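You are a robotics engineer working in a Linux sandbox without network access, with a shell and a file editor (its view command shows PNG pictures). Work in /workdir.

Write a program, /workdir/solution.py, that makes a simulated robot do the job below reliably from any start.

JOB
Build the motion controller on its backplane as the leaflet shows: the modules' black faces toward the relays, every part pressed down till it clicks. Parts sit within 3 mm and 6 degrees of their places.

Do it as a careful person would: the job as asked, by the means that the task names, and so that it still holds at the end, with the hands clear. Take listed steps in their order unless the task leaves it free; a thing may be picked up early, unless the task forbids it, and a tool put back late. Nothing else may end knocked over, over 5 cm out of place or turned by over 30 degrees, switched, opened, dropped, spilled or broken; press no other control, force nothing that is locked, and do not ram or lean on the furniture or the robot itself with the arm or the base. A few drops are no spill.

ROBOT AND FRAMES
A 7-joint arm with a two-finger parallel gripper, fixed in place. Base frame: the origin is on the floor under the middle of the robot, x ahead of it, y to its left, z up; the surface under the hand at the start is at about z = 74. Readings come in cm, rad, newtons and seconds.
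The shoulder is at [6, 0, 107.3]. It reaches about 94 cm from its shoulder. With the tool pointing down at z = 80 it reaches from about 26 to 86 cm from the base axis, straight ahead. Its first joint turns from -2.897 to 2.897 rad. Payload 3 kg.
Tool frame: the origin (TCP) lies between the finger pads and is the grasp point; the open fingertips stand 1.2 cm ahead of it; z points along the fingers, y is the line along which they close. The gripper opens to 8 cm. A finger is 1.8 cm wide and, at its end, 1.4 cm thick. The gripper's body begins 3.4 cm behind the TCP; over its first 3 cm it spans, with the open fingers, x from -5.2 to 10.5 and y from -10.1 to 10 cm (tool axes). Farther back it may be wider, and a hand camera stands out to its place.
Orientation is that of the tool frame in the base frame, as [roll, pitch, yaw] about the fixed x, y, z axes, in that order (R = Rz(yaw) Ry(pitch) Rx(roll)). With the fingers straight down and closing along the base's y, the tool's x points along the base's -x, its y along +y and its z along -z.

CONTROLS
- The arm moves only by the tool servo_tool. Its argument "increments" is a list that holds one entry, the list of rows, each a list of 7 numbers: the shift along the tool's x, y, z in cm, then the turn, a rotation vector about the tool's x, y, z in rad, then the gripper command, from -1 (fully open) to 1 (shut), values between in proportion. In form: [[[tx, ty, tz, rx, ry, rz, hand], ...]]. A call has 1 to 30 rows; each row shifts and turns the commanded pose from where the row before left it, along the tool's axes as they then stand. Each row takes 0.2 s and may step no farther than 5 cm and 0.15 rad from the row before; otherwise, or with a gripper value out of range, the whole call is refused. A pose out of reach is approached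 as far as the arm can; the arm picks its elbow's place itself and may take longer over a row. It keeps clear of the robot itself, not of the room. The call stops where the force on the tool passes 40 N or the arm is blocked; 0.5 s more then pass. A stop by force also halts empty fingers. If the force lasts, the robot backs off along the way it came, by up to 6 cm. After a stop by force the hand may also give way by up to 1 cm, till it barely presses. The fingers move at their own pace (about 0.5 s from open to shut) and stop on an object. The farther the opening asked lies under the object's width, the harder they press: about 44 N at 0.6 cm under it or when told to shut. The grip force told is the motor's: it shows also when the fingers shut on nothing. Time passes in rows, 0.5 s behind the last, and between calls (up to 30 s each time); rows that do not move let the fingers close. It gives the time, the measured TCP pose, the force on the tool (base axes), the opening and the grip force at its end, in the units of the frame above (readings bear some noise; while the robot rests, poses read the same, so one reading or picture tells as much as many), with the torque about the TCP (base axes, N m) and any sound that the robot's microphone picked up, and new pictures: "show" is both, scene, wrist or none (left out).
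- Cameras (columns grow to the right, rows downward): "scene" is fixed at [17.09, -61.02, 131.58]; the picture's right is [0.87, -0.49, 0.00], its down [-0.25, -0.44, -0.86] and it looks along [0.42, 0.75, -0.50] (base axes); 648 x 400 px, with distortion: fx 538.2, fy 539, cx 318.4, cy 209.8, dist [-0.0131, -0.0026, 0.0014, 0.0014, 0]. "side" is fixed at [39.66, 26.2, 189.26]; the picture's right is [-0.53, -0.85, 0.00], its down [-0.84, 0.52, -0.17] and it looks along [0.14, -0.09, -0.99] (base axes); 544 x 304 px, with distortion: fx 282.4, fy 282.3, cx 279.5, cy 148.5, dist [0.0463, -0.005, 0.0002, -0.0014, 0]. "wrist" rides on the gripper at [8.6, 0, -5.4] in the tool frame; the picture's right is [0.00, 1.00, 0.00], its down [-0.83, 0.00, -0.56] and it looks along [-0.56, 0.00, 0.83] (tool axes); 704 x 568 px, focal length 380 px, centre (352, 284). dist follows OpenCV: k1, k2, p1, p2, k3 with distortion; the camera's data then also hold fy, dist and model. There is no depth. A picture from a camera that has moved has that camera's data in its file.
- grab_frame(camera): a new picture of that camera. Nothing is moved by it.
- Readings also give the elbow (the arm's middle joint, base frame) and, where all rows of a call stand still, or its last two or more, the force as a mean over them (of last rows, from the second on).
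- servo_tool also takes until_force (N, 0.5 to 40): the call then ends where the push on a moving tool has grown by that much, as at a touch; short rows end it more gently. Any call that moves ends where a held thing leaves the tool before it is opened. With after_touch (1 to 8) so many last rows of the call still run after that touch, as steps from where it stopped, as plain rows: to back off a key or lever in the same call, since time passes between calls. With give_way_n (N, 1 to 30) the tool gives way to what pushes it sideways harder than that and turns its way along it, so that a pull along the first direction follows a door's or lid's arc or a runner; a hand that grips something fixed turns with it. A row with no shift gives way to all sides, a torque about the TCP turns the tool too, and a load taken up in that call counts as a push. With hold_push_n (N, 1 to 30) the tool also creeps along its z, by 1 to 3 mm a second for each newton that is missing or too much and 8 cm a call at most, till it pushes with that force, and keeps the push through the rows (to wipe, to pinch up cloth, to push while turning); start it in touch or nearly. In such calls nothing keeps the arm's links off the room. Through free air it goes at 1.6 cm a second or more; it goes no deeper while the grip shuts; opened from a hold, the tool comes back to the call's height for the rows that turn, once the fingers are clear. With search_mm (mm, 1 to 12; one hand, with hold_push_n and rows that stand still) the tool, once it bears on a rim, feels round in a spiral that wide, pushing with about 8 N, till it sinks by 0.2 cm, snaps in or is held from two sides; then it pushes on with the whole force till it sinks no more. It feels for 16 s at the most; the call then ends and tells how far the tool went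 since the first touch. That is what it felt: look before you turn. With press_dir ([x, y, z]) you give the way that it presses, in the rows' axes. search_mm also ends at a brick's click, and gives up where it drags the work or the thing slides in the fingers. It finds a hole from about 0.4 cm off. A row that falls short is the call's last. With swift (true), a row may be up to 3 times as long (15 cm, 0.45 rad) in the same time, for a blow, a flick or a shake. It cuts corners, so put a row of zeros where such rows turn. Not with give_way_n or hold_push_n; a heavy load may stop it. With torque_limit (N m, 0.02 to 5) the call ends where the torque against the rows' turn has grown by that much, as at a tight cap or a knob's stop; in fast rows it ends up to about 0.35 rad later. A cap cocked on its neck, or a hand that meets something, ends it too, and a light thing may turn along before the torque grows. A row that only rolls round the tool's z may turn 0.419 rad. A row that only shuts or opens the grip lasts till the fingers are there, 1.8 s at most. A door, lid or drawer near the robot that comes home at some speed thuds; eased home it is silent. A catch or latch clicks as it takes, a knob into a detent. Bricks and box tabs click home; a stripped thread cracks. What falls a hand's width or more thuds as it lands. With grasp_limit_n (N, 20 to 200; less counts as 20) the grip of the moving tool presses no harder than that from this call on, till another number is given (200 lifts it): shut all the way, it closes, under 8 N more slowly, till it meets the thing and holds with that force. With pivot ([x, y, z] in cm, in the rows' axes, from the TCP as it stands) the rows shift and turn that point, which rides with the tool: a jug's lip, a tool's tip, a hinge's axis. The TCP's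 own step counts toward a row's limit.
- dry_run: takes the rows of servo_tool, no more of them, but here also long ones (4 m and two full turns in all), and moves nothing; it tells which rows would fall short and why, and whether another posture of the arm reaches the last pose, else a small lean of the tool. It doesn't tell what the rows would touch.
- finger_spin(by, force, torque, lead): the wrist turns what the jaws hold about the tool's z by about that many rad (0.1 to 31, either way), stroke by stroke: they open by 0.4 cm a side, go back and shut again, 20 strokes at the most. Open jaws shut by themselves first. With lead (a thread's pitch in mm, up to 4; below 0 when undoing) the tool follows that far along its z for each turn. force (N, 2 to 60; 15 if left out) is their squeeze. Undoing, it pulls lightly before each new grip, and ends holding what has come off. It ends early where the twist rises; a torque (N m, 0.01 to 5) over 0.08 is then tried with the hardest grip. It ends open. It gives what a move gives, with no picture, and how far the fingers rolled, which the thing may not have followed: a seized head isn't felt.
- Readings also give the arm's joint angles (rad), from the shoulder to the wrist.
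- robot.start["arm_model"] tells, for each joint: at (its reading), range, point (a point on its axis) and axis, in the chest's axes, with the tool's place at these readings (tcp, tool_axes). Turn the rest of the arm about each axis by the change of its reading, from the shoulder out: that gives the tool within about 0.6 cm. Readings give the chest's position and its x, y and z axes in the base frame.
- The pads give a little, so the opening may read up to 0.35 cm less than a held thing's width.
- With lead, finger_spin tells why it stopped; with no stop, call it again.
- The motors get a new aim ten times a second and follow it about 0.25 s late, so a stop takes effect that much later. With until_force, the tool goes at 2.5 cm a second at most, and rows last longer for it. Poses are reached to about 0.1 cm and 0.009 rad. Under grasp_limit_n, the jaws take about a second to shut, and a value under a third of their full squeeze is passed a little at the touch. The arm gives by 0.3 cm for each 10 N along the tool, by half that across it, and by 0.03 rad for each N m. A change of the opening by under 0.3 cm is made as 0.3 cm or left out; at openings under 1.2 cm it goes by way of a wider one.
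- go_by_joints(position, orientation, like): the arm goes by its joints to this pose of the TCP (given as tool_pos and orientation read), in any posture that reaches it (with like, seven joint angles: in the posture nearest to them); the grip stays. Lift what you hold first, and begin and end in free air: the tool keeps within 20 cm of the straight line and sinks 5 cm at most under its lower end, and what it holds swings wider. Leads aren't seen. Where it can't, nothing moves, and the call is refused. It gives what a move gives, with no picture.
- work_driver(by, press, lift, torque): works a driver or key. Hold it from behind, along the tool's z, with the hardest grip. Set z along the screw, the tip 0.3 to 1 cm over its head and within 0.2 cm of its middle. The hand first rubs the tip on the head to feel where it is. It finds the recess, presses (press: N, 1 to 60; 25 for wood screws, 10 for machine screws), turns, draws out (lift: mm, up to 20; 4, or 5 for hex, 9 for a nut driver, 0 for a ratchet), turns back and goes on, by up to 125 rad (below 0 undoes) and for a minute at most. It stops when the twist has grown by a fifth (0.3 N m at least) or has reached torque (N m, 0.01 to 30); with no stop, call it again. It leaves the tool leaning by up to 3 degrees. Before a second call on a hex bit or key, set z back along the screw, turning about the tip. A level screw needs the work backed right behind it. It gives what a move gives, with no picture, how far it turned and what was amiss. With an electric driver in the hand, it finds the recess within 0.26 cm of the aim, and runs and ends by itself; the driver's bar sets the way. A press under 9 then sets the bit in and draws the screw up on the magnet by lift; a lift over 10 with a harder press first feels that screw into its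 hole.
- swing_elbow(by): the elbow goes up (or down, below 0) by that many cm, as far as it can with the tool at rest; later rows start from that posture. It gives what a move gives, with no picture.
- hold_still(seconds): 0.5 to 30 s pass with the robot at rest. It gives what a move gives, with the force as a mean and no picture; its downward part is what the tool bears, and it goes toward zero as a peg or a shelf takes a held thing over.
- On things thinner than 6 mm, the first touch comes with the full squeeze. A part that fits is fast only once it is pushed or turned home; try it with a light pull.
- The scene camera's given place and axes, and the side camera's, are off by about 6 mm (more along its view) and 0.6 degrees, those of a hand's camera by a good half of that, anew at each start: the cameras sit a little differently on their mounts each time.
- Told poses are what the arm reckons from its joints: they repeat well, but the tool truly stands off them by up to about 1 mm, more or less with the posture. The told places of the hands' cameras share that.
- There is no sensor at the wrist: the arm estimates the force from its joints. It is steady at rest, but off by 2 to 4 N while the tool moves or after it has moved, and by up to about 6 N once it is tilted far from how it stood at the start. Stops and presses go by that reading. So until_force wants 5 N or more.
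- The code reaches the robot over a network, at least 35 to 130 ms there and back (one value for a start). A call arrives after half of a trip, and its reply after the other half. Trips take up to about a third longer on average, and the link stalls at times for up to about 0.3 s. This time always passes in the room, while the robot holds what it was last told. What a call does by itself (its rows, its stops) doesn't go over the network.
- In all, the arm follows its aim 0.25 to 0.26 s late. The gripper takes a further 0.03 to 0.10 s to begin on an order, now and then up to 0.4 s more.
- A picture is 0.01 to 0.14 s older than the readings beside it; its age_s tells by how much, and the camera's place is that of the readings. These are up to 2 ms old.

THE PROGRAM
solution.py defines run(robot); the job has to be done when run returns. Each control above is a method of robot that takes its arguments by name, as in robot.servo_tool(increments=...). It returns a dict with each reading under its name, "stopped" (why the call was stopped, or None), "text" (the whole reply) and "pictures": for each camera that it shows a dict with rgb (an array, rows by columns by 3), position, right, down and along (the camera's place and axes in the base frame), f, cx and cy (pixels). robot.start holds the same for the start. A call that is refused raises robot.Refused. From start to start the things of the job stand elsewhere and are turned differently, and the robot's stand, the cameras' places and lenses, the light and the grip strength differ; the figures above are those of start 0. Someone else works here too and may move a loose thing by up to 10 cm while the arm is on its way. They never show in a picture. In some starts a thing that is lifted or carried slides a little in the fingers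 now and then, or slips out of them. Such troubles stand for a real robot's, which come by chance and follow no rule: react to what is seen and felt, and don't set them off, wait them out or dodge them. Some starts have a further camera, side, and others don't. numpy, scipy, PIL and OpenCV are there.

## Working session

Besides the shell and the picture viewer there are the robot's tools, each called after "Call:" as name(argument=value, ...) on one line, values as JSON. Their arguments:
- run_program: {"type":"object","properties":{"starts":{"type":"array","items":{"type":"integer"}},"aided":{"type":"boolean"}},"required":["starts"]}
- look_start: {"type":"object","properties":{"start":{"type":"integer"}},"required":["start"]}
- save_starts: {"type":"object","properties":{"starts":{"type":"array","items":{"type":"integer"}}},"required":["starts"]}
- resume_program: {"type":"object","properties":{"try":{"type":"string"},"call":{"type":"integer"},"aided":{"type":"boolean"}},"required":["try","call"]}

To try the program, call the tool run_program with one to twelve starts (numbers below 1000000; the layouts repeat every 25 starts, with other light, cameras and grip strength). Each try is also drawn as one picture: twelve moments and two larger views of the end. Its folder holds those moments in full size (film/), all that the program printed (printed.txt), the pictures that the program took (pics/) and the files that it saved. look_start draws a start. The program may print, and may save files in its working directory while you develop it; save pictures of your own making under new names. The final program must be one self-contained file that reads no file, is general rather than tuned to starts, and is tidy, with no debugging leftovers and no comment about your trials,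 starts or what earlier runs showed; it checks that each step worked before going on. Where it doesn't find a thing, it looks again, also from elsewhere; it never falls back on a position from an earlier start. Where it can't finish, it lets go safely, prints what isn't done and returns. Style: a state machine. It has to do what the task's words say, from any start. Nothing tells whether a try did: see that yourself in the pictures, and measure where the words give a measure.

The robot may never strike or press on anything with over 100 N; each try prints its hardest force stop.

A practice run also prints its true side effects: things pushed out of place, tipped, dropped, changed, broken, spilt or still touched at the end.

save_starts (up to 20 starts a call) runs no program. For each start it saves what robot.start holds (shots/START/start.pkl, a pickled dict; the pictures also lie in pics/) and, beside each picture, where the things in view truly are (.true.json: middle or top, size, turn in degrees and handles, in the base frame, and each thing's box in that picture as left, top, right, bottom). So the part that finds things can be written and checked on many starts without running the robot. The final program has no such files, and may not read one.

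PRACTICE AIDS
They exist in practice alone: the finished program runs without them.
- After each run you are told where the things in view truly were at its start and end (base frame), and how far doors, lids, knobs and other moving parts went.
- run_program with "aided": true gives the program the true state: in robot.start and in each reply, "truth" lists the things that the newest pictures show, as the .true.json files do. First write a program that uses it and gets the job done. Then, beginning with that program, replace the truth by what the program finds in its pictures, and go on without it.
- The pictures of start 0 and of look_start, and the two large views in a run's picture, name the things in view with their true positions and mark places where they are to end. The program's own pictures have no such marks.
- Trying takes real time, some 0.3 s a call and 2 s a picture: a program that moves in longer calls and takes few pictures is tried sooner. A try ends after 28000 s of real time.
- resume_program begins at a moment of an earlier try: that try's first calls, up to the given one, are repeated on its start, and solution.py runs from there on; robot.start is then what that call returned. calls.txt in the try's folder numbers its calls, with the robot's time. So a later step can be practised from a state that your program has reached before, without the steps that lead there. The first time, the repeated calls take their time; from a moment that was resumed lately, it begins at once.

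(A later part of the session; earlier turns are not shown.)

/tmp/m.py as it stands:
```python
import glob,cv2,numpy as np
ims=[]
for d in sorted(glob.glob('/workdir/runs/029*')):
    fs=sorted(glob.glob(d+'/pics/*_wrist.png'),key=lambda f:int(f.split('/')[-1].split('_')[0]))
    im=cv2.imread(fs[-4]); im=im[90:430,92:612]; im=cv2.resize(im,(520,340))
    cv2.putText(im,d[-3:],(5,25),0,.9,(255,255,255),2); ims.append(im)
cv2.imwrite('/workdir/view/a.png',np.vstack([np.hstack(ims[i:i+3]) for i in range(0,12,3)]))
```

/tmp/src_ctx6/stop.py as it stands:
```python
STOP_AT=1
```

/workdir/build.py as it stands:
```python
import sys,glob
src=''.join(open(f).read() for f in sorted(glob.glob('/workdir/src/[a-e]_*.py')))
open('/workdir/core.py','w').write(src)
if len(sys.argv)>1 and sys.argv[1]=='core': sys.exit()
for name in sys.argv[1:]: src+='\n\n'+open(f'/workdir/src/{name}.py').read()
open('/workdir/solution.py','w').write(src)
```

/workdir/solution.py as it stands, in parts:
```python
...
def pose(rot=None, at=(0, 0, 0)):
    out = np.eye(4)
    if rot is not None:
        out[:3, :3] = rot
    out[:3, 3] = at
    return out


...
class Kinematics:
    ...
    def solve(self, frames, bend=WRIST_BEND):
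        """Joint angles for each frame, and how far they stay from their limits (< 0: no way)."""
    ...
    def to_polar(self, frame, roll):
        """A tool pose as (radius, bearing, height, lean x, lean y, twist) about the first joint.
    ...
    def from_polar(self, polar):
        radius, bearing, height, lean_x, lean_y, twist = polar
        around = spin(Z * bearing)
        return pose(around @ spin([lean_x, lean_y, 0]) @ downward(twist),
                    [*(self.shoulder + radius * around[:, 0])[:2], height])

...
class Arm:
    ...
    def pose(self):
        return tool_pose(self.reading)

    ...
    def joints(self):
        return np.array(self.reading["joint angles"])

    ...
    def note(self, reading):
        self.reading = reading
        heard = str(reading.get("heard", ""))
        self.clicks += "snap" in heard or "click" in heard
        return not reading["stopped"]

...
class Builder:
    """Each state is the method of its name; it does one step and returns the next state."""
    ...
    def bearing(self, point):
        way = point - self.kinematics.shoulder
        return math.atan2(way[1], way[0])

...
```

```bash
cd /workdir && sed -i 's#runs/029#runs/035#' /tmp/m.py && ./py /tmp/m.py; cat src/b_arm.py
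```

```text
# ---------------------------------------------------------------------------- the hand

FINGER_TIP, FULLY_OPEN, RELEASE_PLAY = 1.2, 8.0, 0.9
HAND_BODY = Boxes.spanning(
    (-2.2, 2.2, -10.1, 10.1, -5.0, -3.4), (-2.7, 2.7, -10.2, 10.2, -8.0, -4.8),
    (-3.2, 3.2, -10.2, 10.2, -11.0, -8.0), (-4.4, 4.4, -9.0, 10.3, -15.0, -10.8),
    (-5.25, -2.7, -1.6, 1.6, -8.2, -4.45), (2.8, 9.0, -0.6, 0.6, -10.0, -7.0)
) + Boxes([(9.3, 0, -6.6)], [(1.25, 1.4, 1.15)], [spin(Y * -0.597)])


def finger_boxes(opening):
    y = opening / 2
    return Boxes.spanning(*[span for s in (-1, 1) for span in (
        (-0.9, 0.9, s * y, s * (y + 1.4), -0.8, FINGER_TIP),
        (-1.0, 1.0, s * (y + 0.7), s * (y + 2.0), -1.7, -0.8),
        (-1.05, 1.05, s * (y + 1.0), s * (y + 2.6), -3.4, -1.7))])


def hand_boxes(opening):
    return HAND_BODY + finger_boxes(opening)


def gaps(boxes, frames, obstacles, enough=4.0):
    """For each frame, the least gap between the boxes carried there and the obstacles."""
    out = np.full(len(frames), enough)
    if not len(obstacles) or not len(frames):
        return out
    middle = (frames[:, :3, :3] @ boxes.middle.T).transpose(0, 2, 1) + frames[:, None, :3, 3]
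    reach = np.tile(np.linalg.norm(boxes.half, axis=1), len(frames))
    bottom = (frames[:, 2, :3] @ boxes.corners().transpose(0, 2, 1)).min(2).T + frames[:, None, 2, 3]
    high = obstacles.corners()[..., 2].max(1)[:, None] > bottom.ravel() - enough
    obstacles, high = obstacles[high.any(1)], high[high.any(1)]
    other, index = np.nonzero(high & (obstacles.distances(middle.reshape(-1, 3)) < reach + enough))
    frame, own = np.divmod(index, len(boxes))
    back = obstacles.rot[other].transpose(0, 2, 1)
    rot = back @ frames[frame, :3, :3] @ boxes.rot[own]
    way = (back @ (middle[frame, own] - obstacles.middle[other])[..., None])[..., 0]
    a, b, size = obstacles.half[other], boxes.half[own], np.abs(rot)
    gap = np.maximum((np.abs(way) - a - (size @ b[..., None])[..., 0]).max(1),
                     (np.abs((way[:, None] @ rot)[:, 0]) - b - (a[:, None] @ size)[:, 0]).max(1))
    for i, j in itertools.product(range(3), repeat=2):
        k, l, m, n = (i + 1) % 3, (i + 2) % 3, (j + 1) % 3, (j + 2) % 3
        span = (np.abs(way[:, l] * rot[:, k, j] - way[:, k] * rot[:, l, j])
                - a[:, k] * size[:, l, j] - a[:, l] * size[:, k, j]
                - b[:, m] * size[:, i, n] - b[:, n] * size[:, i, m])
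        length = np.hypot(rot[:, k, j], rot[:, l, j])
        gap = np.maximum(gap, np.where(length > 0.05, span / np.maximum(length, 0.05), -np.inf))
    np.minimum.at(out, frame, gap)
    return out


def lowest(boxes, frames):
    """For each frame, the height of the lowest corner of the boxes carried there."""
    return (frames[..., 2, :3] @ boxes.corners().reshape(-1, 3).T).min(-1) + frames[..., 2, 3]


# ---------------------------------------------------------------------------- the arm

WRIST_BEND, ANY_BEND = 0.15, -math.pi
ARM_GIVE = 0.03  # cm for each newton


def tool_pose(reading):
    return pose(Rotation.from_euler("xyz", reading["orientation"]).as_matrix(), reading["tool_pos"])


class Kinematics:
    """Predicts the arm's posture, with the elbow up, for poses of the tool.

    As a rule the wrist is kept bent and not swung far: through the straight posture it may flip over.
    """

    STRETCHED, STRAIGHT, WRIST_SWING = 0.47, 0.12, 1.9
    HAND_LENGTH, WRIST_OFFSET, LONGEST = 21.0, 8.8, 71.7
    LINK_RADII = np.array([5.5, 6.0, 5.0, 5.2, 5.0, 6.0, 6.0, 6.5])

    def __init__(self, start):
        model = start["arm_model"]
        chest = pose(np.array(start["chest axes"]).T, start["chest position"])
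        self.at = np.array(model["at"])
        self.low, self.high = np.array(model["range"]).T
        self.points = moved(chest, model["point"])
        axes = np.array(model["axis"]) @ chest[:3, :3].T
        self.axes = axes / np.linalg.norm(axes, axis=1)[:, None]
        self.tool = tool_pose(start)
        self.shoulder = self.points[0]
        self.roll_middle = (self.low[6] + self.high[6]) / 2

    def forward(self, joints):
        """Tool poses, and a point on each joint's axis with that axis."""
        frame = np.tile(np.eye(4), (len(joints), 1, 1))
        points, axes = [], []
        for point, axis, angle in zip(self.points, self.axes, (joints - self.at).T):
            points.append(frame[:, :3, :3] @ point + frame[:, :3, 3])
            axes.append(frame[:, :3, :3] @ axis)
            cross = np.cross(np.eye(3), axis)
            step = np.tile(np.eye(4), (len(joints), 1, 1))
            step[:, :3, :3] += (np.sin(angle)[:, None, None] * cross
                                + (1 - np.cos(angle))[:, None, None] * (cross @ cross))
            step[:, :3, 3] = point - step[:, :3, :3] @ point
            frame = frame @ step
        return frame @ self.tool, np.stack(points, 1), np.stack(axes, 1)

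    def solve(self, frames, bend=WRIST_BEND):
        """Joint angles for each frame, and how far they stay from their limits (< 0: no way)."""
        way = frames[:, :3, 3] - self.HAND_LENGTH * frames[:, :3, 2] - self.shoulder
        bearing = np.arctan2(way[:, 1], way[:, 0])
        joints = np.tile([0.0, 0.6, 0.0, 1.9, 0.0, 0.7, 0.0], (len(frames), 1))
        joints[:, 0] = bearing
        joints[:, 6] = bearing - np.arctan2(-frames[:, 1, 0] - frames[:, 0, 1],
                                            frames[:, 1, 1] - frames[:, 0, 0])
        free = [0, 1, 3, 4, 5, 6]
        for _ in range(24):
            tool, points, axes = self.forward(joints)
            error = np.hstack([frames[:, :3, 3] - tool[:, :3, 3],
                               20 * spin_of(frames[:, :3, :3] @ tool[:, :3, :3].transpose(0, 2, 1))])
            slope = np.concatenate([np.cross(axes, tool[:, None, :3, 3] - points), 20 * axes], 2)[:, free]
            step = np.linalg.solve(slope @ slope.transpose(0, 2, 1) + 0.3 * np.eye(6),
                                   slope @ error[..., None])[..., 0]
            joints[:, free] += step / np.maximum(np.abs(step).max(1, keepdims=True) / 0.4, 1)
            joints[:, 3] = np.maximum(joints[:, 3], self.STRETCHED + 0.04)
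            if np.abs(step).max() < 1e-3:
                break
        flipped = np.abs(wrap(joints[:, 4])) > self.WRIST_SWING
        joints[flipped, 4:] = joints[flipped, 4:] * [1, -1, 1] + [math.pi, 0, math.pi]
        straight = np.abs(joints[:, 5]) < self.STRAIGHT
        joints[:, 4], joints[:, 6] = (wrap(joints[:, 4]) * ~straight,
                                      wrap(joints[:, 6] + joints[:, 4] * straight, self.roll_middle))
        room = np.minimum(joints - self.low, self.high - joints).min(1)
        room = np.min([room, joints[:, 3] - self.STRETCHED + 0.15, joints[:, 5] - bend,
                       self.WRIST_SWING - np.abs(joints[:, 4])], axis=0)
        return joints, np.where(np.linalg.norm(error, axis=1) < np.where(straight, 1.0, 0.1), room, -1.0)

    def in_reach(self, frames):
        """A quick test of whether the arm is long enough for these poses."""
        way = frames[:, :3, 3] - self.HAND_LENGTH * frames[:, :3, 2] - self.shoulder
        along = (way * frames[:, :3, 2]).sum(1)
        beside = np.linalg.norm(way - along[:, None] * frames[:, :3, 2], axis=1)
        return np.hypot(along, beside - self.WRIST_OFFSET) < self.LONGEST

    def elbow_drift(self, joints, tool):
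        """How far the elbow is from its highest place."""
        elbows = self.forward(np.array([joints, self.solve(tool[None])[0][0]]))[1][:, 3]
        return np.linalg.norm(elbows[0] - elbows[1])

    def link_gaps(self, joints, obstacles, floor):
        """The least gap between the wrist and forearm, taken as balls, and their surroundings."""
        tool, points, axes = self.forward(joints)
        elbow, wrist, side = points[:, 3], points[:, 4], axes[:, 5]
        balls = [wrist, wrist + 7.5 * side]
        balls += [tool[:, :3, 3] - back * tool[:, :3, 2] for back in (16, 21, 25)]
        balls += [wrist + share * (elbow - wrist) + out * side
                  for share, out in ((0.2, 7), (0.4, 4), (0.6, 0))]
        balls = np.stack(balls, 1)
        near = obstacles.distances(balls.reshape(-1, 3)).min(0).reshape(balls.shape[:2])
        return (np.minimum(near, balls[..., 2] - floor) - self.LINK_RADII).min(1)

    def to_polar(self, frame, roll):
        """A tool pose as (radius, bearing, height, lean x, lean y, twist) about the first joint.

        Of the twists that differ by whole turns, it gives the one that goes with that roll of
        the last joint, so that a straight line in these numbers keeps off the joint's stops.
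        """
        way = frame[:3, 3] - self.shoulder
        bearing = math.atan2(way[1], way[0])
        rot = spin(Z * -bearing) @ frame[:3, :3]
        axis = np.cross(-Z, rot[:, 2])
        lean = axis / max(np.linalg.norm(axis), 1e-9) * math.acos(np.clip(-rot[2, 2], -1, 1))
        flat = spin(-lean) @ rot
        twist = wrap(math.atan2(-flat[0, 1], flat[1, 1]), -roll)
        return np.array([math.hypot(way[0], way[1]), bearing, frame[2, 3], lean[0], lean[1], twist])

    def from_polar(self, polar):
        radius, bearing, height, lean_x, lean_y, twist = polar
        around = spin(Z * bearing)
        return pose(around @ spin([lean_x, lean_y, 0]) @ downward(twist),
                    [*(self.shoulder + radius * around[:, 0])[:2], height])

    def polar_way(self, corners):
        """Tool poses along straight lines between polar corners, with a pause at each corner."""
        way = [corners[0]] * 2
        for start, end in zip(corners, corners[1:]):
            count = math.ceil(np.linalg.norm((end - start) * [1, max(start[0], end[0]), 1, 22, 22, 22]) / 3)
            way += [*np.linspace(start, end, count + 1)[1:], end] if count else []
        return np.array([self.from_polar(polar) for polar in way])


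def between(a, b, step, turn):
    """Poses on the straight way from a to b, without a."""
    distance, angle = apart(a, b)
    count = max(1, math.ceil(max(distance / step, angle / turn)))
    rotation = spin_of(a[:3, :3].T @ b[:3, :3])
    return [pose(a[:3, :3] @ spin(rotation * s), a[:3, 3] + s * (b[:3, 3] - a[:3, 3]))
            for s in np.arange(1, count + 1) / count]


class Arm:
    """Sends poses to the robot and keeps its last reading."""

    MOST_ROWS = 30

    def __init__(self, robot):
        self.robot, self.reading = robot, robot.start
        self.grip = -1.0
        self.clicks = 0

    @property
    def pose(self):
        return tool_pose(self.reading)

    @property
    def joints(self):
        return np.array(self.reading["joint angles"])

    @property
    def width(self):
        return self.reading["width"]

    @property
    def push(self):
        """The force with which the tool bears down."""
        return self.reading["wrist_force"][2]

    def note(self, reading):
        self.reading = reading
        heard = str(reading.get("heard", ""))
        self.clicks += "snap" in heard or "click" in heard
        return not reading["stopped"]

    def send(self, rows, **options):
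        """Runs the rows; False if the robot stopped them."""
        rows = [[float(value) for value in row] + [self.grip] for row in rows]
        return self.note(self.robot.servo_tool(increments=[rows], show="none", **options))

    def follow(self, way, step=4.0, **options):
        """Moves through the poses; False if the robot stopped on the way or fell short."""
        dense = [self.pose]
        for goal in way:
            dense += between(dense[-1], goal, step, 0.14)
        for first in range(1, len(dense), self.MOST_ROWS - 1):
            chunk = [self.pose, *between(self.pose, dense[first], 4.9, 0.148),
                     *dense[first + 1:first + self.MOST_ROWS - 1]]
            steps = [inverse(a) @ b for a, b in zip(chunk, chunk[1:])][:self.MOST_ROWS]
            if not self.send([[*s[:3, 3], *spin_of(s[:3, :3])] for s in steps], **options):
                return False
            distance, angle = apart(self.pose, chunk[-1])
            if distance > 1.5 or angle > 0.1:
                return False
        return True

    def creep(self, goal, force, step=0.5):
        """Moves slowly to the goal; False if something pushed back before."""
        return self.follow([goal], step, until_force=force)

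    def settle_at(self, goal):
        """Takes out what is left of the error after a move."""
        for _ in range(2):
            distance, angle = apart(self.pose, goal)
            if distance < 0.04 and angle < 0.008:
                break
            self.follow([goal], 0.5)

    def want_opening(self, opening):
        self.grip = float(np.clip(1 - 2 * opening / FULLY_OPEN, -1, 1))

    def open_to(self, opening):
        """Moves the fingers alone, and once more if a stop has halted them."""
        self.want_opening(opening)
        if not self.send([np.zeros(6)]):
            self.send([np.zeros(6)])

    def shut(self):
        self.open_to(0.0)

    def press_down(self, force, **options):
        self.send([np.zeros(6)] * 5, hold_push_n=force, press_dir=(-self.pose[2, :3]).tolist(), **options)

    def change_posture(self, control, **arguments):
        """Calls a control that the robot may refuse; then the arm stays as it is."""
        with contextlib.suppress(self.robot.Refused):
            self.note(control(**arguments))Traceback (most recent call last):
  File "/tmp/m.py", line 5, in <module>
    im=cv2.imread(fs[-4]); im=im[90:430,92:612]; im=cv2.resize(im,(520,340))
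                  ~~^^^^
IndexError: list index out of range
```

```bash
cd /workdir && cat src/e_machine.py; cat src/stuck.py src/stop.py src/talk.py
```

```text
# ---------------------------------------------------------------------------- the state machine

TABLE_HEIGHT = 74.0
PARTS_PER_PICTURE = 3
# Views of the backplane from all sides: the point looked at, the heading on the plate, the tilt, the distance.
STATIONS = [((0, 0, 3), 90, 0, 28), ((-3, 1, 4), 15, -5, 27), ((0, 2, 4), -90, 22, 26), ((3, 1, 4), 165, -5, 27)]
TABLE_PLACES = [(0, 14), (-22, 16), (-45, 18), (-42, -8), (-20, -20), (-18, 0), (18, 0), (20, -20), (42, -8),
                (45, 18), (22, 16)]


class State(enum.Enum):
    FIND_PLATE = enum.auto()
    SURVEY = enum.auto()
    INSPECT = enum.auto()
    CHOOSE = enum.auto()
    EXAMINE = enum.auto()
    APPROACH = enum.auto()
    GRASP = enum.auto()
    SET_DOWN = enum.auto()
    ALIGN = enum.auto()
    PRESS = enum.auto()
    VERIFY = enum.auto()
    RECOVER = enum.auto()
    SEARCH_NEAR = enum.auto()
    SEARCH_PLATE = enum.auto()
    SEARCH_TABLE = enum.auto()
    GIVE_UP = enum.auto()
    DONE = enum.auto()


class Builder:
    """Each state is the method of its name; it does one step and returns the next state."""

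    MOST_MOVES, MOST_SEARCHES, MOST_REDONE = 40, 3, 3

    def __init__(self, robot):
        self.robot, self.arm = robot, Arm(robot)
        self.bench, self.kinematics = Bench(TABLE_HEIGHT), Kinematics(robot.start)
        self.planner = Planner(self.arm, self.kinematics, self.bench)
        self.mount = inverse(self.arm.pose) @ told_camera(robot.start["pictures"]["wrist"])
        self.tint = None
        self.views, self.references = [], []
        self.move = None
        self.moves = self.searches = self.redone = 0
        self.trouble = ""

    def run(self):
        state = State.FIND_PLATE
        while state is not State.DONE:
            state = self.step(state)

    def step(self, state):
        """Runs one state.  A refused call or any other fault ends the job in an orderly way."""
        try:
            return getattr(self, state.name.lower())()
        except Exception as fault:
            return State.DONE if state is State.GIVE_UP else self.fail(f"{state.name} broke off with {fault!r}")

    def fail(self, trouble):
        self.trouble = trouble
        return State.GIVE_UP

    # ------------------------------------------------------------------ moving

    def holding(self):
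        return abs(self.arm.width - self.move.width) < 0.35

    def carry(self, goal):
        """Takes the held part round everything to the goal, or to as little above it as is clear."""
        if abs(self.arm.joints[4]) > 2.2:
            self.unwind()
        way = self.planner.route(goal, 0.0, self.move.part.shape.hull.at(inverse(self.move.hold.tool)))
        return way is not None and self.arm.follow(way, 3.2) and self.holding()

    def travel(self, goal, opening=FULLY_OPEN):
        """Takes the empty hand round everything to the goal, feeling its way down for the last part."""
        arm = self.arm
        flipped = abs(arm.joints[2]) > 1.5 or abs(arm.joints[4]) > 2.2
        if flipped or self.kinematics.elbow_drift(arm.joints, arm.pose) > 12:
            self.unwind()
        way = self.planner.route(goal, opening, Boxes())
        if way is None or (apart(arm.pose, way[0])[0] > 0.3 and not arm.follow(way[:1], 3.2)):
            return False
        arm.want_opening(opening)
        arrived = arm.follow(way, 3.2)
        if self.kinematics.elbow_drift(arm.joints, arm.pose) > 8:
            arm.change_posture(self.robot.swing_elbow, by=40)
        return arrived and (apart(arm.pose, goal)[0] < 0.5 or arm.creep(goal, 9))

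    def unwind(self):
        """Brings a flipped or twisted arm back to its plain posture, higher than the leaflet stands."""
        arm, height = self.arm, self.bench.floor + 35
        self.rise(max(height - arm.pose[2, 3], 0.0))
        goal = self.kinematics.from_polar([45, np.clip(self.bearing(arm.pose[:3, 3]), -1, 1), height, 0, 0, 0])
        arm.change_posture(self.robot.go_by_joints, position=goal[:3, 3].tolist(),
                           orientation=Rotation.from_matrix(goal[:3, :3]).as_euler("xyz").tolist(),
                           like=self.kinematics.solve(goal[None])[0][0].tolist())

    def rise(self, by):
        return self.arm.follow([raised(self.arm.pose, by)], 1.5)

    def let_go(self, where, play):
        part, self.bench.held = self.bench.held, None
        part.put_at(where)
        part.missed = []
        self.arm.open_to(min(self.move.width + play, FULLY_OPEN))

    # ------------------------------------------------------------------ looking

    def view_of(self, picture):
        tool = self.arm.pose
        return View(picture, tool @ self.mount, self.tint, tool, finger_boxes(self.arm.width).grown(0.25).at(tool))

    def picture(self):
        return self.view_of(self.robot.grab_frame(camera="wrist")["pictures"]["wrist"])

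    def bearing(self, point):
        way = point - self.kinematics.shoulder
        return math.atan2(way[1], way[0])

    def look_at(self, target, turn, tilt, distance):
        """A list of one view of the target, from about the wished side; empty if none can be had."""
        for tool in self.planner.viewpoints(target, self.mount, self.bearing(target) + turn, tilt, distance)[:3]:
            if self.travel(tool):
                return [self.picture()]
        return []

    def look_round_plate(self):
        """Views of the backplane from all sides."""
        views, plate = [], self.bench.plate
        for point, heading, tilt, distance in STATIONS:
            target = moved(plate, point)
            turn = math.atan2(plate[1, 0], plate[0, 0]) + heading * DEG - self.bearing(target)
            views += self.look_at(target, turn, tilt * DEG, distance)
        return views

    def noted(self, views):
        """The views, once the parts on the table have been brought up to date with them."""
        for view in views:
            self.bench.observe(view)
        return views

    def clues(self, views, part):
        scenery = self.bench.scenery(part)
        return [Clues(view, scenery, self.references) for view in views]

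    def locate(self, part, place, clues):
        """Looks at a place from three sides; if the part is there, in whatever pose, it is noted as stray."""
        side = 0.7 * (self.searches + len(part.missed))
        views = [view for turn in (-1.6, 0.4, 2.4)
                 for view in self.look_at(place, side + turn, 0.0, 14 + max(part.shape.size))]
        frame, merit, share = search_pose(clues + self.clues(views, part), part.shape, place, self.bench.solids(part))
        found = merit > 0.6 - 0.15 * self.searches and share > 0.65 - 0.07 * self.searches
        if found:
            part.put_at(frame, stray=True)
        return found

    def find_strays(self, least):
        """Looks closer wherever the views of this search show something that may be a missing part."""
        for part in self.bench.missing:
            clues = self.clues(self.views, part)
            for votes, place in likely_places(clues, part.shape, self.bench.grid(0.6), 0.6)[:2 + self.searches]:
                if votes > least and self.locate(part, place, clues):
                    break

    # ------------------------------------------------------------------ states: getting to know the bench

    def find_plate(self):
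        """Finds the backplane in the first pictures, else by looking round, and the leaflet behind it."""
        bench, shoulder = self.bench, self.kinematics.shoulder
        views = [self.view_of(picture) if name == "wrist" else View(picture, told_camera(picture))
                 for name, picture in self.robot.start["pictures"].items()]
        for bearing in np.array([0, 45, -45, 90, -90, 135, -135]) * DEG:
            guess = plate_guesses(views, bench.floor, shoulder + 15 * X, 80, 1.0)[0][1]
            for view in self.look_at(moved(guess, 4 * Y), 0.0, 0.0, 45):
                views.append(view)
                _, guess = max((plate_guesses([view], floor, guess[:3, 3], 9, 0.4)[0]
                                for floor in bench.floor + np.arange(-4, 5, 2)), key=lambda g: g[0])
                plate, share = fit_plate(view, guess)
                if share > 0.75:
                    bench.plate, self.views, self.tint = plate, [view], view.tint
                    bench.leaflet = find_leaflet(views, plate)[0]
                    return State.SURVEY
            views += self.look_at(np.array([*(shoulder + 55 * spin(Z * bearing) @ X)[:2], bench.floor]), 0.0, 0.0, 50)
        return self.fail("the backplane was not found")

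    def survey(self):
        """Looks the table over, and calibrates the hand camera on the backplane."""
        bench = self.bench
        shots = [(x, y, 0, 0, 37) for x, y in ((-32, 12), (-30, -14), (0, -17), (30, -14), (32, 12))]
        shots += [(6, 0, -90, 0, 21), (0, 0, -170, 45, 21), (0, 0, 0, -10, 21), (-6, 0, 90, 0, 21), (0, 4, 0, 50, 22)]
        for x, y, turn, tilt, distance in shots:
            self.views += self.look_at(moved(bench.plate, [x, y, 0]), turn * DEG, tilt * DEG, distance)
        for offset in 0.6 * np.array([0 * X, X, -X, Y, -Y]):
            plate, mount, share = calibrate(self.views, shifted(self.views[0].tool[:3, :3] @ offset) @ bench.plate,
                                            shifted(offset) @ self.mount)
            if share > 0.85:
                break
        else:
            return self.fail("the backplane could not be measured")
        bench.plate, self.mount = plate, mount
        for view in self.views:
            view.frame = view.tool @ self.mount
        bench.leaflet = find_leaflet(self.views, bench.plate)[0]
        while self.views:
            bench.observe(self.views.pop(0))
        return State.INSPECT

    def inspect(self):
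        """Before and after each picture of the leaflet: looks the backplane over, and keeps the views."""
        bench, views = self.bench, self.noted(self.look_round_plate())
        if bench.built == len(bench.steps):
            amiss = [part.shape.name for part in bench.parts
                     if bench.doubts(part, views) or bench.wrong_pose(part, views) is not None]
            print("Not seen in its seat: " + ", ".join(amiss) if amiss else "All parts are in their seats.")
            return State.DONE
        self.references = [] if bench.missing else [Clues(view, bench.scenery()) for view in views]
        return State.CHOOSE

    # ------------------------------------------------------------------ states: moving a part

    def choose(self):
        """Plans the next grip."""
        bench = self.bench
        if bench.missing:
            return State.SEARCH_NEAR
        shape = bench.steps[bench.built][0]
        self.moves, self.searches = self.moves + 1, 0
        if self.moves > self.MOST_MOVES:
            return self.fail(f"the {shape.name} did not go in" if self.move else f"the {shape.name} is out of reach")
        self.move = self.planner.next_move()
        if self.move is None:
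            self.moves += 3
            for part in [p for p in bench.loose if p.shape is shape or p.stray]:
                if not self.locate(part, part.middle, []):
                    part.lose()
            return State.CHOOSE
        return State.APPROACH if self.move.part.sure else State.EXAMINE

    def examine(self):
        """Finds out just how a part rests; one that keeps being missed is left as a stray."""
        part = self.move.part
        if self.locate(part, part.middle, []) and len(part.missed) < 3:
            part.settle(self.bench.floor)
        part.sure = True
        return State.CHOOSE

    def approach(self):
        """Brings the open hand over the part, and makes sure that the plan still fits."""
        move, part = self.move, self.move.part
        if not self.travel(backed_off(move.grip_pose, HOVER), move.opening):
            part.missed.append(move.grip_pose)
            return State.RECOVER
        if part.stray:
            return State.GRASP
        before, planned = part.pose, move.grip_pose
        if part not in self.bench.observe(self.picture()):
            if part.pose is not None:
                part.lose()
            part.missed.append(planned)
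            return State.CHOOSE
        distance, angle = apart(before, part.pose)
        as_planned = part.sure and distance < 1.5 and angle < 0.3
        if as_planned and self.planner.ranked(part, [move.hold], self.bench.obstacles(part)):
            return State.GRASP
        return State.CHOOSE

    def grasp(self):
        """Goes down, shuts the fingers and checks their width; a stray part may be caught by its corners."""
        arm, move = self.arm, self.move
        goal = move.grip_pose
        arm.follow([backed_off(goal, HOVER)], 0.7)
        if arm.creep(goal, 9) or apart(arm.pose, goal)[0] < 0.3:
            arm.settle_at(goal)
            arm.shut()
            if move.part.stray and move.hold.skew.any() and move.width < arm.width < move.opening - 0.7:
                move.width = arm.width
            if self.holding():
                self.bench.held, arm.clicks = move.part, 0
                if move.hold.seat is None:
                    return State.SET_DOWN
                return State.PRESS if in_place(move.part.pose, move.target) else State.ALIGN
            arm.open_to(move.opening)
        move.part.missed.append(goal)
        return State.RECOVER

    def set_down(self):
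        """Carries the part to its free spot and lets go once it touches the table."""
        arm, move = self.arm, self.move
        goal = move.target @ move.hold.put
        if not self.carry(goal):
            return State.RECOVER
        spare = lowest(hand_boxes(arm.width), goal) - self.bench.floor - 0.1
        for force in (5, 8):
            if arm.creep(raised(goal, -np.clip(spare, 0.1, 1.0)), force, 0.3) or arm.pose[2, 3] < goal[2, 3] + 0.3:
                break
        if not self.holding():
            return State.RECOVER
        self.let_go(move.target, 2.4)
        move.part.sure = not move.hold.skew.any()
        return State.CHOOSE

    def align(self):
        """Carries the part to just above its seat."""
        goal = self.move.target @ self.move.hold.tool
        if not self.carry(goal):
            return State.RECOVER
        above = raised(goal, self.move.part.shape.plug + 0.6)
        if self.arm.creep(above, 7):
            self.arm.settle_at(above)
        return State.PRESS if self.holding() else State.RECOVER

    def press(self):
        """Pushes the part straight down till it clicks, and feels for the seat only if it catches on the rim.

        Only a part that was found in its seat may do without a click, if it stands a light pull.
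        """
        arm = self.arm
        arm.creep(raised(self.move.target @ self.move.hold.tool, -0.1), 7, 0.2)
        if self.way_left() < self.move.part.shape.plug + 0.4:
            arm.creep(raised(arm.pose, -self.way_left() - 1.0), 28, 0.15)
        for feel in ({}, {"search_mm": 3}, {}, {"search_mm": 5}, {}):
            if not arm.clicks and self.holding() and (feel or self.way_left() < 0.35):
                arm.press_down(30, **feel)
        self.ease_off()
        was_home = self.move.part.stray and self.holding() and self.way_left() < 0.35
        if not arm.clicks and not (was_home and self.withstands_pull()):
            return State.RECOVER
        self.let_go(self.move.target, RELEASE_PLAY)
        return State.VERIFY

    def way_left(self):
        """How far the held part still has to sink."""
        return self.arm.pose[2, 3] - (self.move.target @ self.move.hold.tool)[2, 3]

    def ease_off(self):
        """Takes the push off the arm, which gives like a spring."""
        if self.arm.push > 8:
            self.rise(ARM_GIVE * (self.arm.push - 4))

    def withstands_pull(self):
        """Pulls lightly; a part that stays is pressed down again."""
        arm, start, rest = self.arm, self.arm.pose[2, 3], min(self.arm.push, 0.0)
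        for _ in range(12):
            self.rise(0.1)
            if arm.pose[2, 3] > start + 0.4 or not self.holding():
                return False
            if arm.push < rest - 6:
                break
        arm.press_down(25)
        self.ease_off()
        return True

    def verify(self):
        """Looks whether the part sits well.  In doubt it is pressed again; if it sits wrongly, it is taken out."""
        bench, part = self.bench, self.move.part
        self.rise(HOVER)
        view = self.picture()
        seen = part.pose if not self.redone and bench.doubts(part, [view]) else None
        if self.redone < self.MOST_REDONE and bench.wrong_pose(part, [view], play=0.18) is not None:
            wrong = bench.wrong_pose(part, [view] + self.look_round_plate())
            seen = seen if wrong is None else wrong
        if seen is not None:
            part.put_at(seen, stray=True)
            self.redone += 1
            return State.CHOOSE
        part.seated, self.redone, self.moves = True, 0, 0
        bench.built += 1
        bench.observe(view)
        picture_done = bench.built % PARTS_PER_PICTURE == 0 or bench.built == len(bench.steps)
        return State.INSPECT if picture_done else State.CHOOSE

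    def recover(self):
        """After a stop, a miss or a slip: gets clear, and finds out where the part is now."""
        bench, move, part = self.bench, self.move, self.move.part
        if bench.held and not self.holding():
            self.let_go(self.arm.pose @ inverse(move.hold.tool), 2.4)
            part.lose()
        self.arm.follow([backed_off(self.arm.pose, 3.0)], 1.5)
        if bench.held:
            part.pose = self.arm.pose @ inverse(move.hold.tool)
            self.moves += 1
            move.target = self.planner.spot(move, self.planner.step_of(part))
            if move.target is None or self.moves > self.MOST_MOVES:
                return self.fail(f"found no place for the {part.shape.name}")
            return State.SET_DOWN
        if part.stray:
            part.lose()
        elif part.pose is not None:
            part.range, part.sure = math.inf, False
            self.noted(self.look_at(part.middle, 0.8 * self.moves, 10 * DEG, 22))
        return State.CHOOSE

    # ------------------------------------------------------------------ states: finding a part again

    def search_near(self):
        """Looks for the missing parts where they were last."""
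        self.views = []
        for turn, part in itertools.product((0, 1.4), self.bench.missing):
            if part.pose is None and part.last_place is not None:
                place = np.array([*part.last_place[:2], self.bench.floor + 1])
                self.views += self.noted(self.look_at(place, turn + 0.7 * self.searches, 12 * DEG, 32))
        return State.SEARCH_PLATE if self.bench.missing else State.CHOOSE

    def search_plate(self):
        """Looks for them on the backplane and against other things."""
        self.views += self.noted(self.look_round_plate())
        self.find_strays(1.0)
        return State.SEARCH_TABLE if self.bench.missing else State.CHOOSE

    def search_table(self):
        """Looks for them all over the table."""
        bench = self.bench
        for x, y in TABLE_PLACES:
            if bench.missing:
                self.views += self.noted(self.look_at(moved(bench.plate, [x, y, 0]), 0.5 - 1.7 * self.searches,
                                                      12 * DEG, 34 - 4 * self.searches))
        self.find_strays(0.0)
        self.searches += 1
        if bench.missing and self.searches == self.MOST_SEARCHES:
            return self.fail("not found: " + ", ".join(p.shape.name for p in bench.missing))
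        return State.CHOOSE

    def give_up(self):
        """Puts down what is held, draws the hand back and tells what is left."""
        bench, arm = self.bench, self.arm
        print(f"Not done, since {self.trouble}. Still to be put in:",
              ", ".join(shape.name for shape, _ in bench.steps[bench.built:]))
        if bench.held:
            places = bench.spots()
            places = places[bench.obstacles().distances(places).min(0) > 8]
            for place in sorted(places, key=lambda p: np.linalg.norm(p - arm.pose[:3, 3]))[:1]:
                self.carry(pose(arm.pose[:3, :3], place + 10 * Z))
            arm.creep(raised(arm.pose, bench.floor - arm.pose[2, 3]), 6)
            self.let_go(arm.pose @ inverse(self.move.hold.tool), 2.4)
        self.rise(8.0)
        return State.DONE


def run(robot):
    Builder(robot).run()
_unw = Builder.unwind
def unwind(self):
    if self.arm.reading['time'] > -1: _unw(self)
Builder.unwind = unwind
_cp = Arm.change_posture
def change_posture(self, control, **a):
    try: self.note(control(**a))
    except self.robot.Refused as e: P('    REFUSED', e)
Arm.change_posture = change_posture
STOP_AT = 0
_note = Arm.note
N = [0]
def note(self, r):
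    N[0] += 1
    if N[0] <= 6: print(N[0], r['text'][:900], '\n')
    if N[0] == 6: raise SystemExit
    return _note(self, r)
Arm.note = note
_r = run
def run(robot):
    try: _r(robot)
    except SystemExit: pass
```

View /workdir/view/a.png

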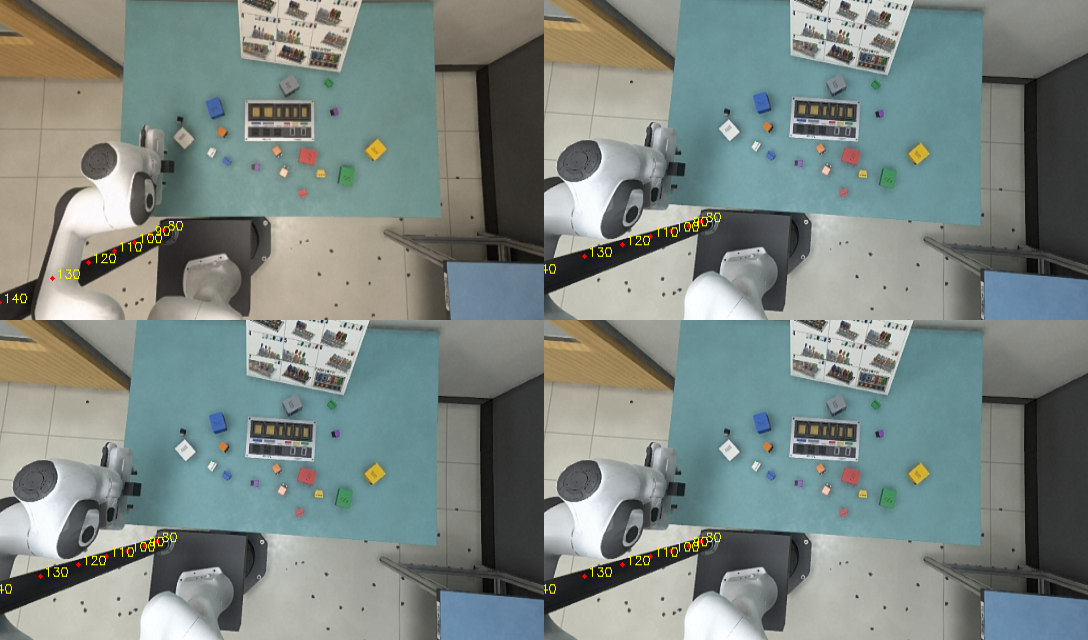

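```bash
cd /workdir && cat > /tmp/m.py <<'E'
import glob,cv2,numpy as np,sys
ims=[]
for d in sorted(glob.glob('/workdir/runs/%s*'%sys.argv[1])):
    fs=sorted(glob.glob(d+'/pics/*_wrist.png'),key=lambda f:int(f.split('/')[-1].split('_')[0]))
    if len(fs)<4: im=np.zeros((340,520,3),np.uint8)
    else:
        im=cv2.imread(fs[-4]); im=im[90:430,92:612]; im=cv2.resize(im,(520,340))
    cv2.putText(im,d[-3:],(5,25),0,.9,(255,255,255),2); ims.append(im)
while len(ims)%3: ims.append(np.zeros((340,520,3),np.uint8))
cv2.imwrite('/workdir/view/a.png',np.vstack([np.hstack(ims[i:i+3]) for i in range(0,len(ims),3)]))
E
./py /tmp/m.py 035
```

```text
(no output)
```

View /workdir/view/a.png

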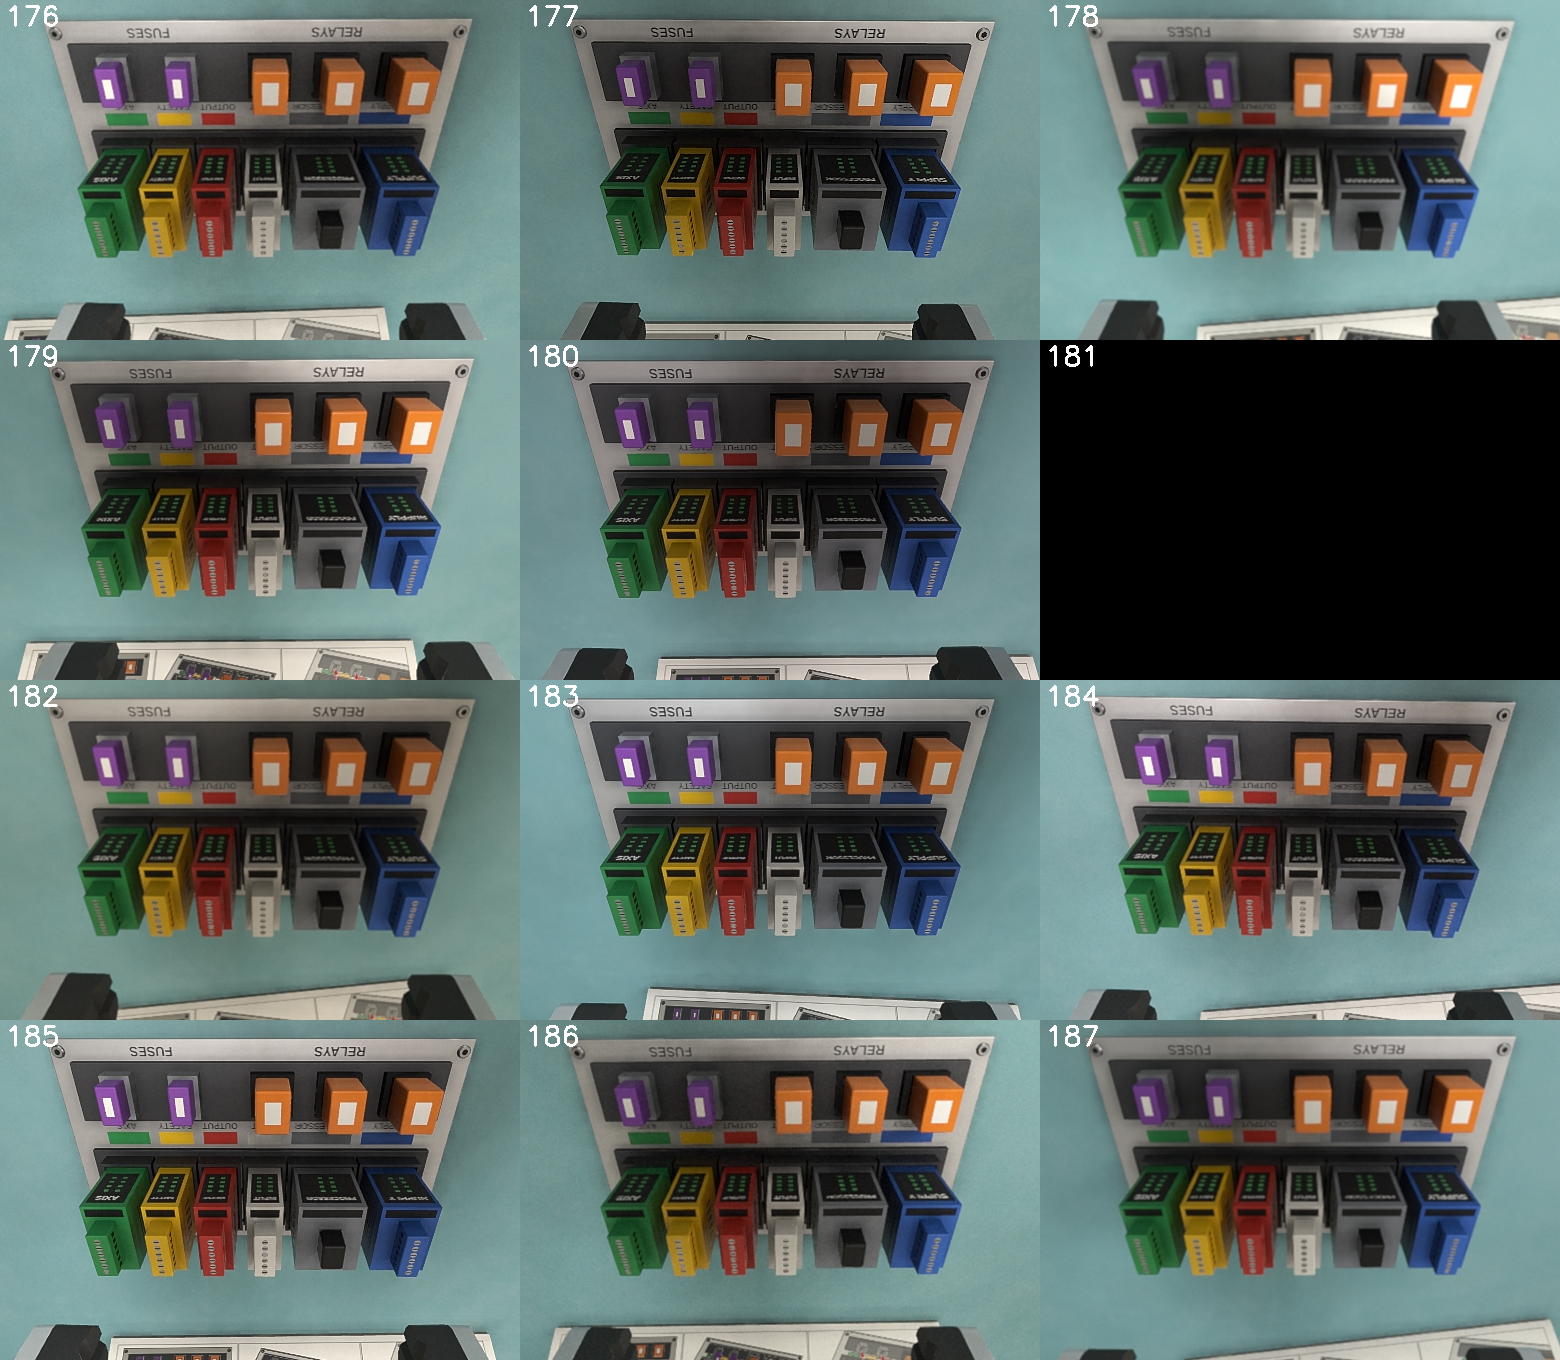

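```bash
cd /workdir && cat > src/probe.py <<'E'
def run(robot):
    b = Builder(robot); k, arm = b.kinematics, b.arm
    print('start', np.round(arm.pose[:3,3],1), np.round(arm.joints,2), np.round(k.to_polar(arm.pose, arm.joints[6]),2))
    def go(polar, like=True):
        goal = k.from_polar(polar)
        q, room = k.solve(goal[None])
        a = dict(position=goal[:3,3].tolist(), orientation=Rotation.from_matrix(goal[:3,:3]).as_euler('xyz').tolist())
        if like: a['like'] = q[0].tolist()
        try:
            r = robot.go_by_joints(**a); arm.note(r)
            print('OK ', np.round(polar,2), like, r['stopped'], np.round(arm.pose[:3,3],1), np.round(arm.joints,2), round(r['time'],1))
            return True
        except robot.Refused as e:
            print('REF', np.round(polar,2), like, np.round(q[0],2), round(room[0],2), str(e)[:140]); return False
    b0 = b.bearing(arm.pose[:3,3])
    done = False
    for db in (0, 0.4, 0.8, -0.5, -1.0):
        for r, z in ((15,125),(12,135),(18,120)):
            if go([r, b0+db, z, 0,0,0]): done = True; break
        if done: break
    if done:
        go([45, 1, 109, 0,0,0]) or (go([15, 1, 125, 0,0,0]) and go([45, 1, 109, 0,0,0]))
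E
python3 build.py probe && wc -l solution.py
```

```text
2328 solution.py
```

Call:
run_program(starts=[181], aided=true)

```text
start 181: the program ran to its end; ended at 10 s after 6 calls; force stops 0; side effects: none; picture: runs/041_start181/film.png
truly, at the start (base frame, cm): supply module middle [1.6, 64.8, 75.9], turned 110.0 degrees; processor module middle [31.9, 73.7, 76.2], turned 31.0 degrees; input module middle [-10.7, 52.9, 75.2], turned -43.0 degrees; output module middle [39.5, 46.1, 75.2], turned 168.0 degrees; safety module middle [67.0, 48.8, 75.2], turned 42.0 degrees; axis module middle [55.0, 38.5, 75.5], turned 79.0 degrees; terminal block middle [6.5, 44.2, 74.7], turned -126.0 degrees; memory block middle [-13.1, 60.2, 74.7], turned -97.0 degrees; terminal block middle [0.3, 47.6, 74.7], turned 151.0 degrees; terminal block middle [37.4, 32.0, 74.7], turned 113.0 degrees; terminal block middle [44.8, 39.6, 74.7], turned 89.0 degrees; terminal block middle [48.5, 75.6, 74.7], turned -134.0 degrees; plug-in relay middle [4.9, 55.2, 75.1], turned 147.0 degrees; plug-in relay middle [30.0, 40.4, 75.1], turned -116.0 degrees; plug-in relay middle [27.2, 47.8, 75.1], turned 125.0 degrees; fuse carrier middle [18.2, 42.0, 74.7], turned 178.0 degrees
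truly, at the end (base frame, cm): supply module middle [1.6, 64.8, 75.9], turned 110.0 degrees; processor module middle [31.9, 73.7, 76.2], turned 31.0 degrees; input module middle [-10.7, 52.9, 75.2], turned -43.0 degrees; output module middle [39.5, 46.1, 75.2], turned 168.0 degrees; safety module middle [67.0, 48.8, 75.2], turned 42.0 degrees; axis module middle [55.0, 38.5, 75.5], turned 79.0 degrees; terminal block middle [6.5, 44.2, 74.7], turned -126.0 degrees; memory block middle [-13.1, 60.2, 74.7], turned -97.0 degrees; terminal block middle [0.3, 47.6, 74.7], turned 151.0 degrees; terminal block middle [37.4, 32.0, 74.7], turned 113.0 degrees; terminal block middle [44.8, 39.6, 74.7], turned 89.0 degrees; terminal block middle [48.5, 75.6, 74.7], turned -134.0 degrees; plug-in relay middle [4.9, 55.2, 75.1], turned 147.0 degrees; plug-in relay middle [30.0, 40.4, 75.1], turned -116.0 degrees; plug-in relay middle [27.2, 47.8, 75.1], turned 125.0 degrees; fuse carrier middle [18.2, 42.0, 74.7], turned 178.0 degrees
start [-12.4  35.9 109.2] [ 0.96 -0.81  0.91  2.44  0.63  1.32  1.51] [ 40.31   2.04 109.15  -0.    -0.    -2.04]
REF [ 15.     2.04 125.     0.     0.     0.  ] True [ 2.04 -1.24  0.    2.48  0.    1.91 -0.  ] 0.48 it found no way there; nothing moved
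REF [ 12.     2.04 135.     0.     0.     0.  ] True [ 2.04 -1.13  0.    2.14  0.    2.13 -0.01] 0.6 it found no way there; nothing moved
REF [ 18.     2.04 120.     0.     0.     0.  ] True [ 2.04 -1.23  0.    2.62  0.    1.75 -0.  ] 0.42 it found no way there; nothing moved
REF [ 15.     2.44 125.     0.     0.     0.  ] True [ 2.44 -1.24  0.    2.48  0.    1.91 -0.  ] 0.42 it found no way there; nothing moved
OK  [ 12.     2.44 135.     0.     0.     0.  ] True None [ -3.2   7.7 135. ] [ 2.35 -1.13  0.02  2.14  0.02  2.13 -0.07] 7.1
OK  [ 45   1 109   0   0   0] True None [ 30.4  37.9 109. ] [ 0.98 -0.31  0.02  2.35  0.01  1.1  -0.  ] 10.3
```

```bash
cd /workdir && cat > src/probe.py <<'E'
def run(robot):
    b = Builder(robot); k, arm = b.kinematics, b.arm
    s = robot.start
    def call(**a):
        try:
            r = robot.go_by_joints(**a); arm.note(r); return not r['stopped']
        except robot.Refused as e:
            return False
    def go(polar):
        goal = k.from_polar(polar)
        q, room = k.solve(goal[None])
        return call(position=goal[:3,3].tolist(), orientation=Rotation.from_matrix(goal[:3,:3]).as_euler('xyz').tolist(), like=q[0].tolist())
    def back():
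        for _ in range(3):
            if call(position=s['tool_pos'], orientation=s['orientation'], like=s['joint angles']): return True
        return False
    b0 = b.bearing(arm.pose[:3,3])
    for db in (0.2, 0.4, 0.6, 0.8, 0, -0.4):
        for r, z in ((12,135),(10,142),(8,130),(12,150)):
            t = arm.reading['time']
            ok = go([r, b0+db, z, 0,0,0])
            print(db, r, z, 'OK' if ok else 'refused', round(arm.reading['time']-t,1))
            if ok and not (back() or (go([12,b0+.4,135,0,0,0]) and back())):
                print('no way back'); return
E
python3 build.py probe && wc -l solution.py
```

```text
2330 solution.py
```

Call:
run_program(starts=[181], aided=true)

```text
start 181: the program ran to its end; ended at 128 s after 45 calls; force stops 0; side effects: none; picture: runs/042_start181/film.png
truly, at the start (base frame, cm): supply module middle [1.6, 64.8, 75.9], turned 110.0 degrees; processor module middle [31.9, 73.7, 76.2], turned 31.0 degrees; input module middle [-10.7, 52.9, 75.2], turned -43.0 degrees; output module middle [39.5, 46.1, 75.2], turned 168.0 degrees; safety module middle [67.0, 48.8, 75.2], turned 42.0 degrees; axis module middle [55.0, 38.5, 75.5], turned 79.0 degrees; terminal block middle [6.5, 44.2, 74.7], turned -126.0 degrees; memory block middle [-13.1, 60.2, 74.7], turned -97.0 degrees; terminal block middle [0.3, 47.6, 74.7], turned 151.0 degrees; terminal block middle [37.4, 32.0, 74.7], turned 113.0 degrees; terminal block middle [44.8, 39.6, 74.7], turned 89.0 degrees; terminal block middle [48.5, 75.6, 74.7], turned -134.0 degrees; plug-in relay middle [4.9, 55.2, 75.1], turned 147.0 degrees; plug-in relay middle [30.0, 40.4, 75.1], turned -116.0 degrees; plug-in relay middle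 [27.2, 47.8, 75.1], turned 125.0 degrees; fuse carrier middle [18.2, 42.0, 74.7], turned 178.0 degrees
truly, at the end (base frame, cm): supply module middle [1.6, 64.8, 75.9], turned 110.0 degrees; processor module middle [31.9, 73.7, 76.2], turned 31.0 degrees; input module middle [-10.7, 52.9, 75.2], turned -43.0 degrees; output module middle [39.5, 46.1, 75.2], turned 168.0 degrees; safety module middle [67.0, 48.8, 75.2], turned 42.0 degrees; axis module middle [55.0, 38.5, 75.5], turned 79.0 degrees; terminal block middle [6.5, 44.2, 74.7], turned -126.0 degrees; memory block middle [-13.1, 60.2, 74.7], turned -97.0 degrees; terminal block middle [0.3, 47.6, 74.7], turned 151.0 degrees; terminal block middle [37.4, 32.0, 74.7], turned 113.0 degrees; terminal block middle [44.8, 39.6, 74.7], turned 89.0 degrees; terminal block middle [48.5, 75.6, 74.7], turned -134.0 degrees; plug-in relay middle [4.9, 55.2, 75.1], turned 147.0 degrees; plug-in relay middle [30.0, 40.4, 75.1], turned -116.0 degrees; plug-in relay middle [27.2, 47.8, 75.1], turned 125.0 degrees; fuse carrier middle [18.2, 42.0, 74.7], turned 178.0 degrees
0.2 12 135 refused 0.0
0.2 10 142 refused 0.0
0.2 8 130 refused 0.0
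0.2 12 150 OK 8.0
0.4 12 135 OK 3.6
0.4 10 142 OK 4.5
0.4 8 130 refused 0.0
0.4 12 150 refused 0.0
0.6 12 135 OK 4.9
0.6 10 142 OK 6.2
0.6 8 130 refused 0.0
0.6 12 150 OK 5.9
0.8 12 135 OK 4.0
0.8 10 142 OK 4.0
0.8 8 130 refused 0.0
0.8 12 150 OK 8.1
0 12 135 OK 6.1
0 10 142 OK 4.2
0 8 130 refused 0.0
0 12 150 OK 6.1
-0.4 12 135 refused 0.0
-0.4 10 142 refused 0.0
-0.4 8 130 refused 0.0
-0.4 12 150 refused 0.0
```

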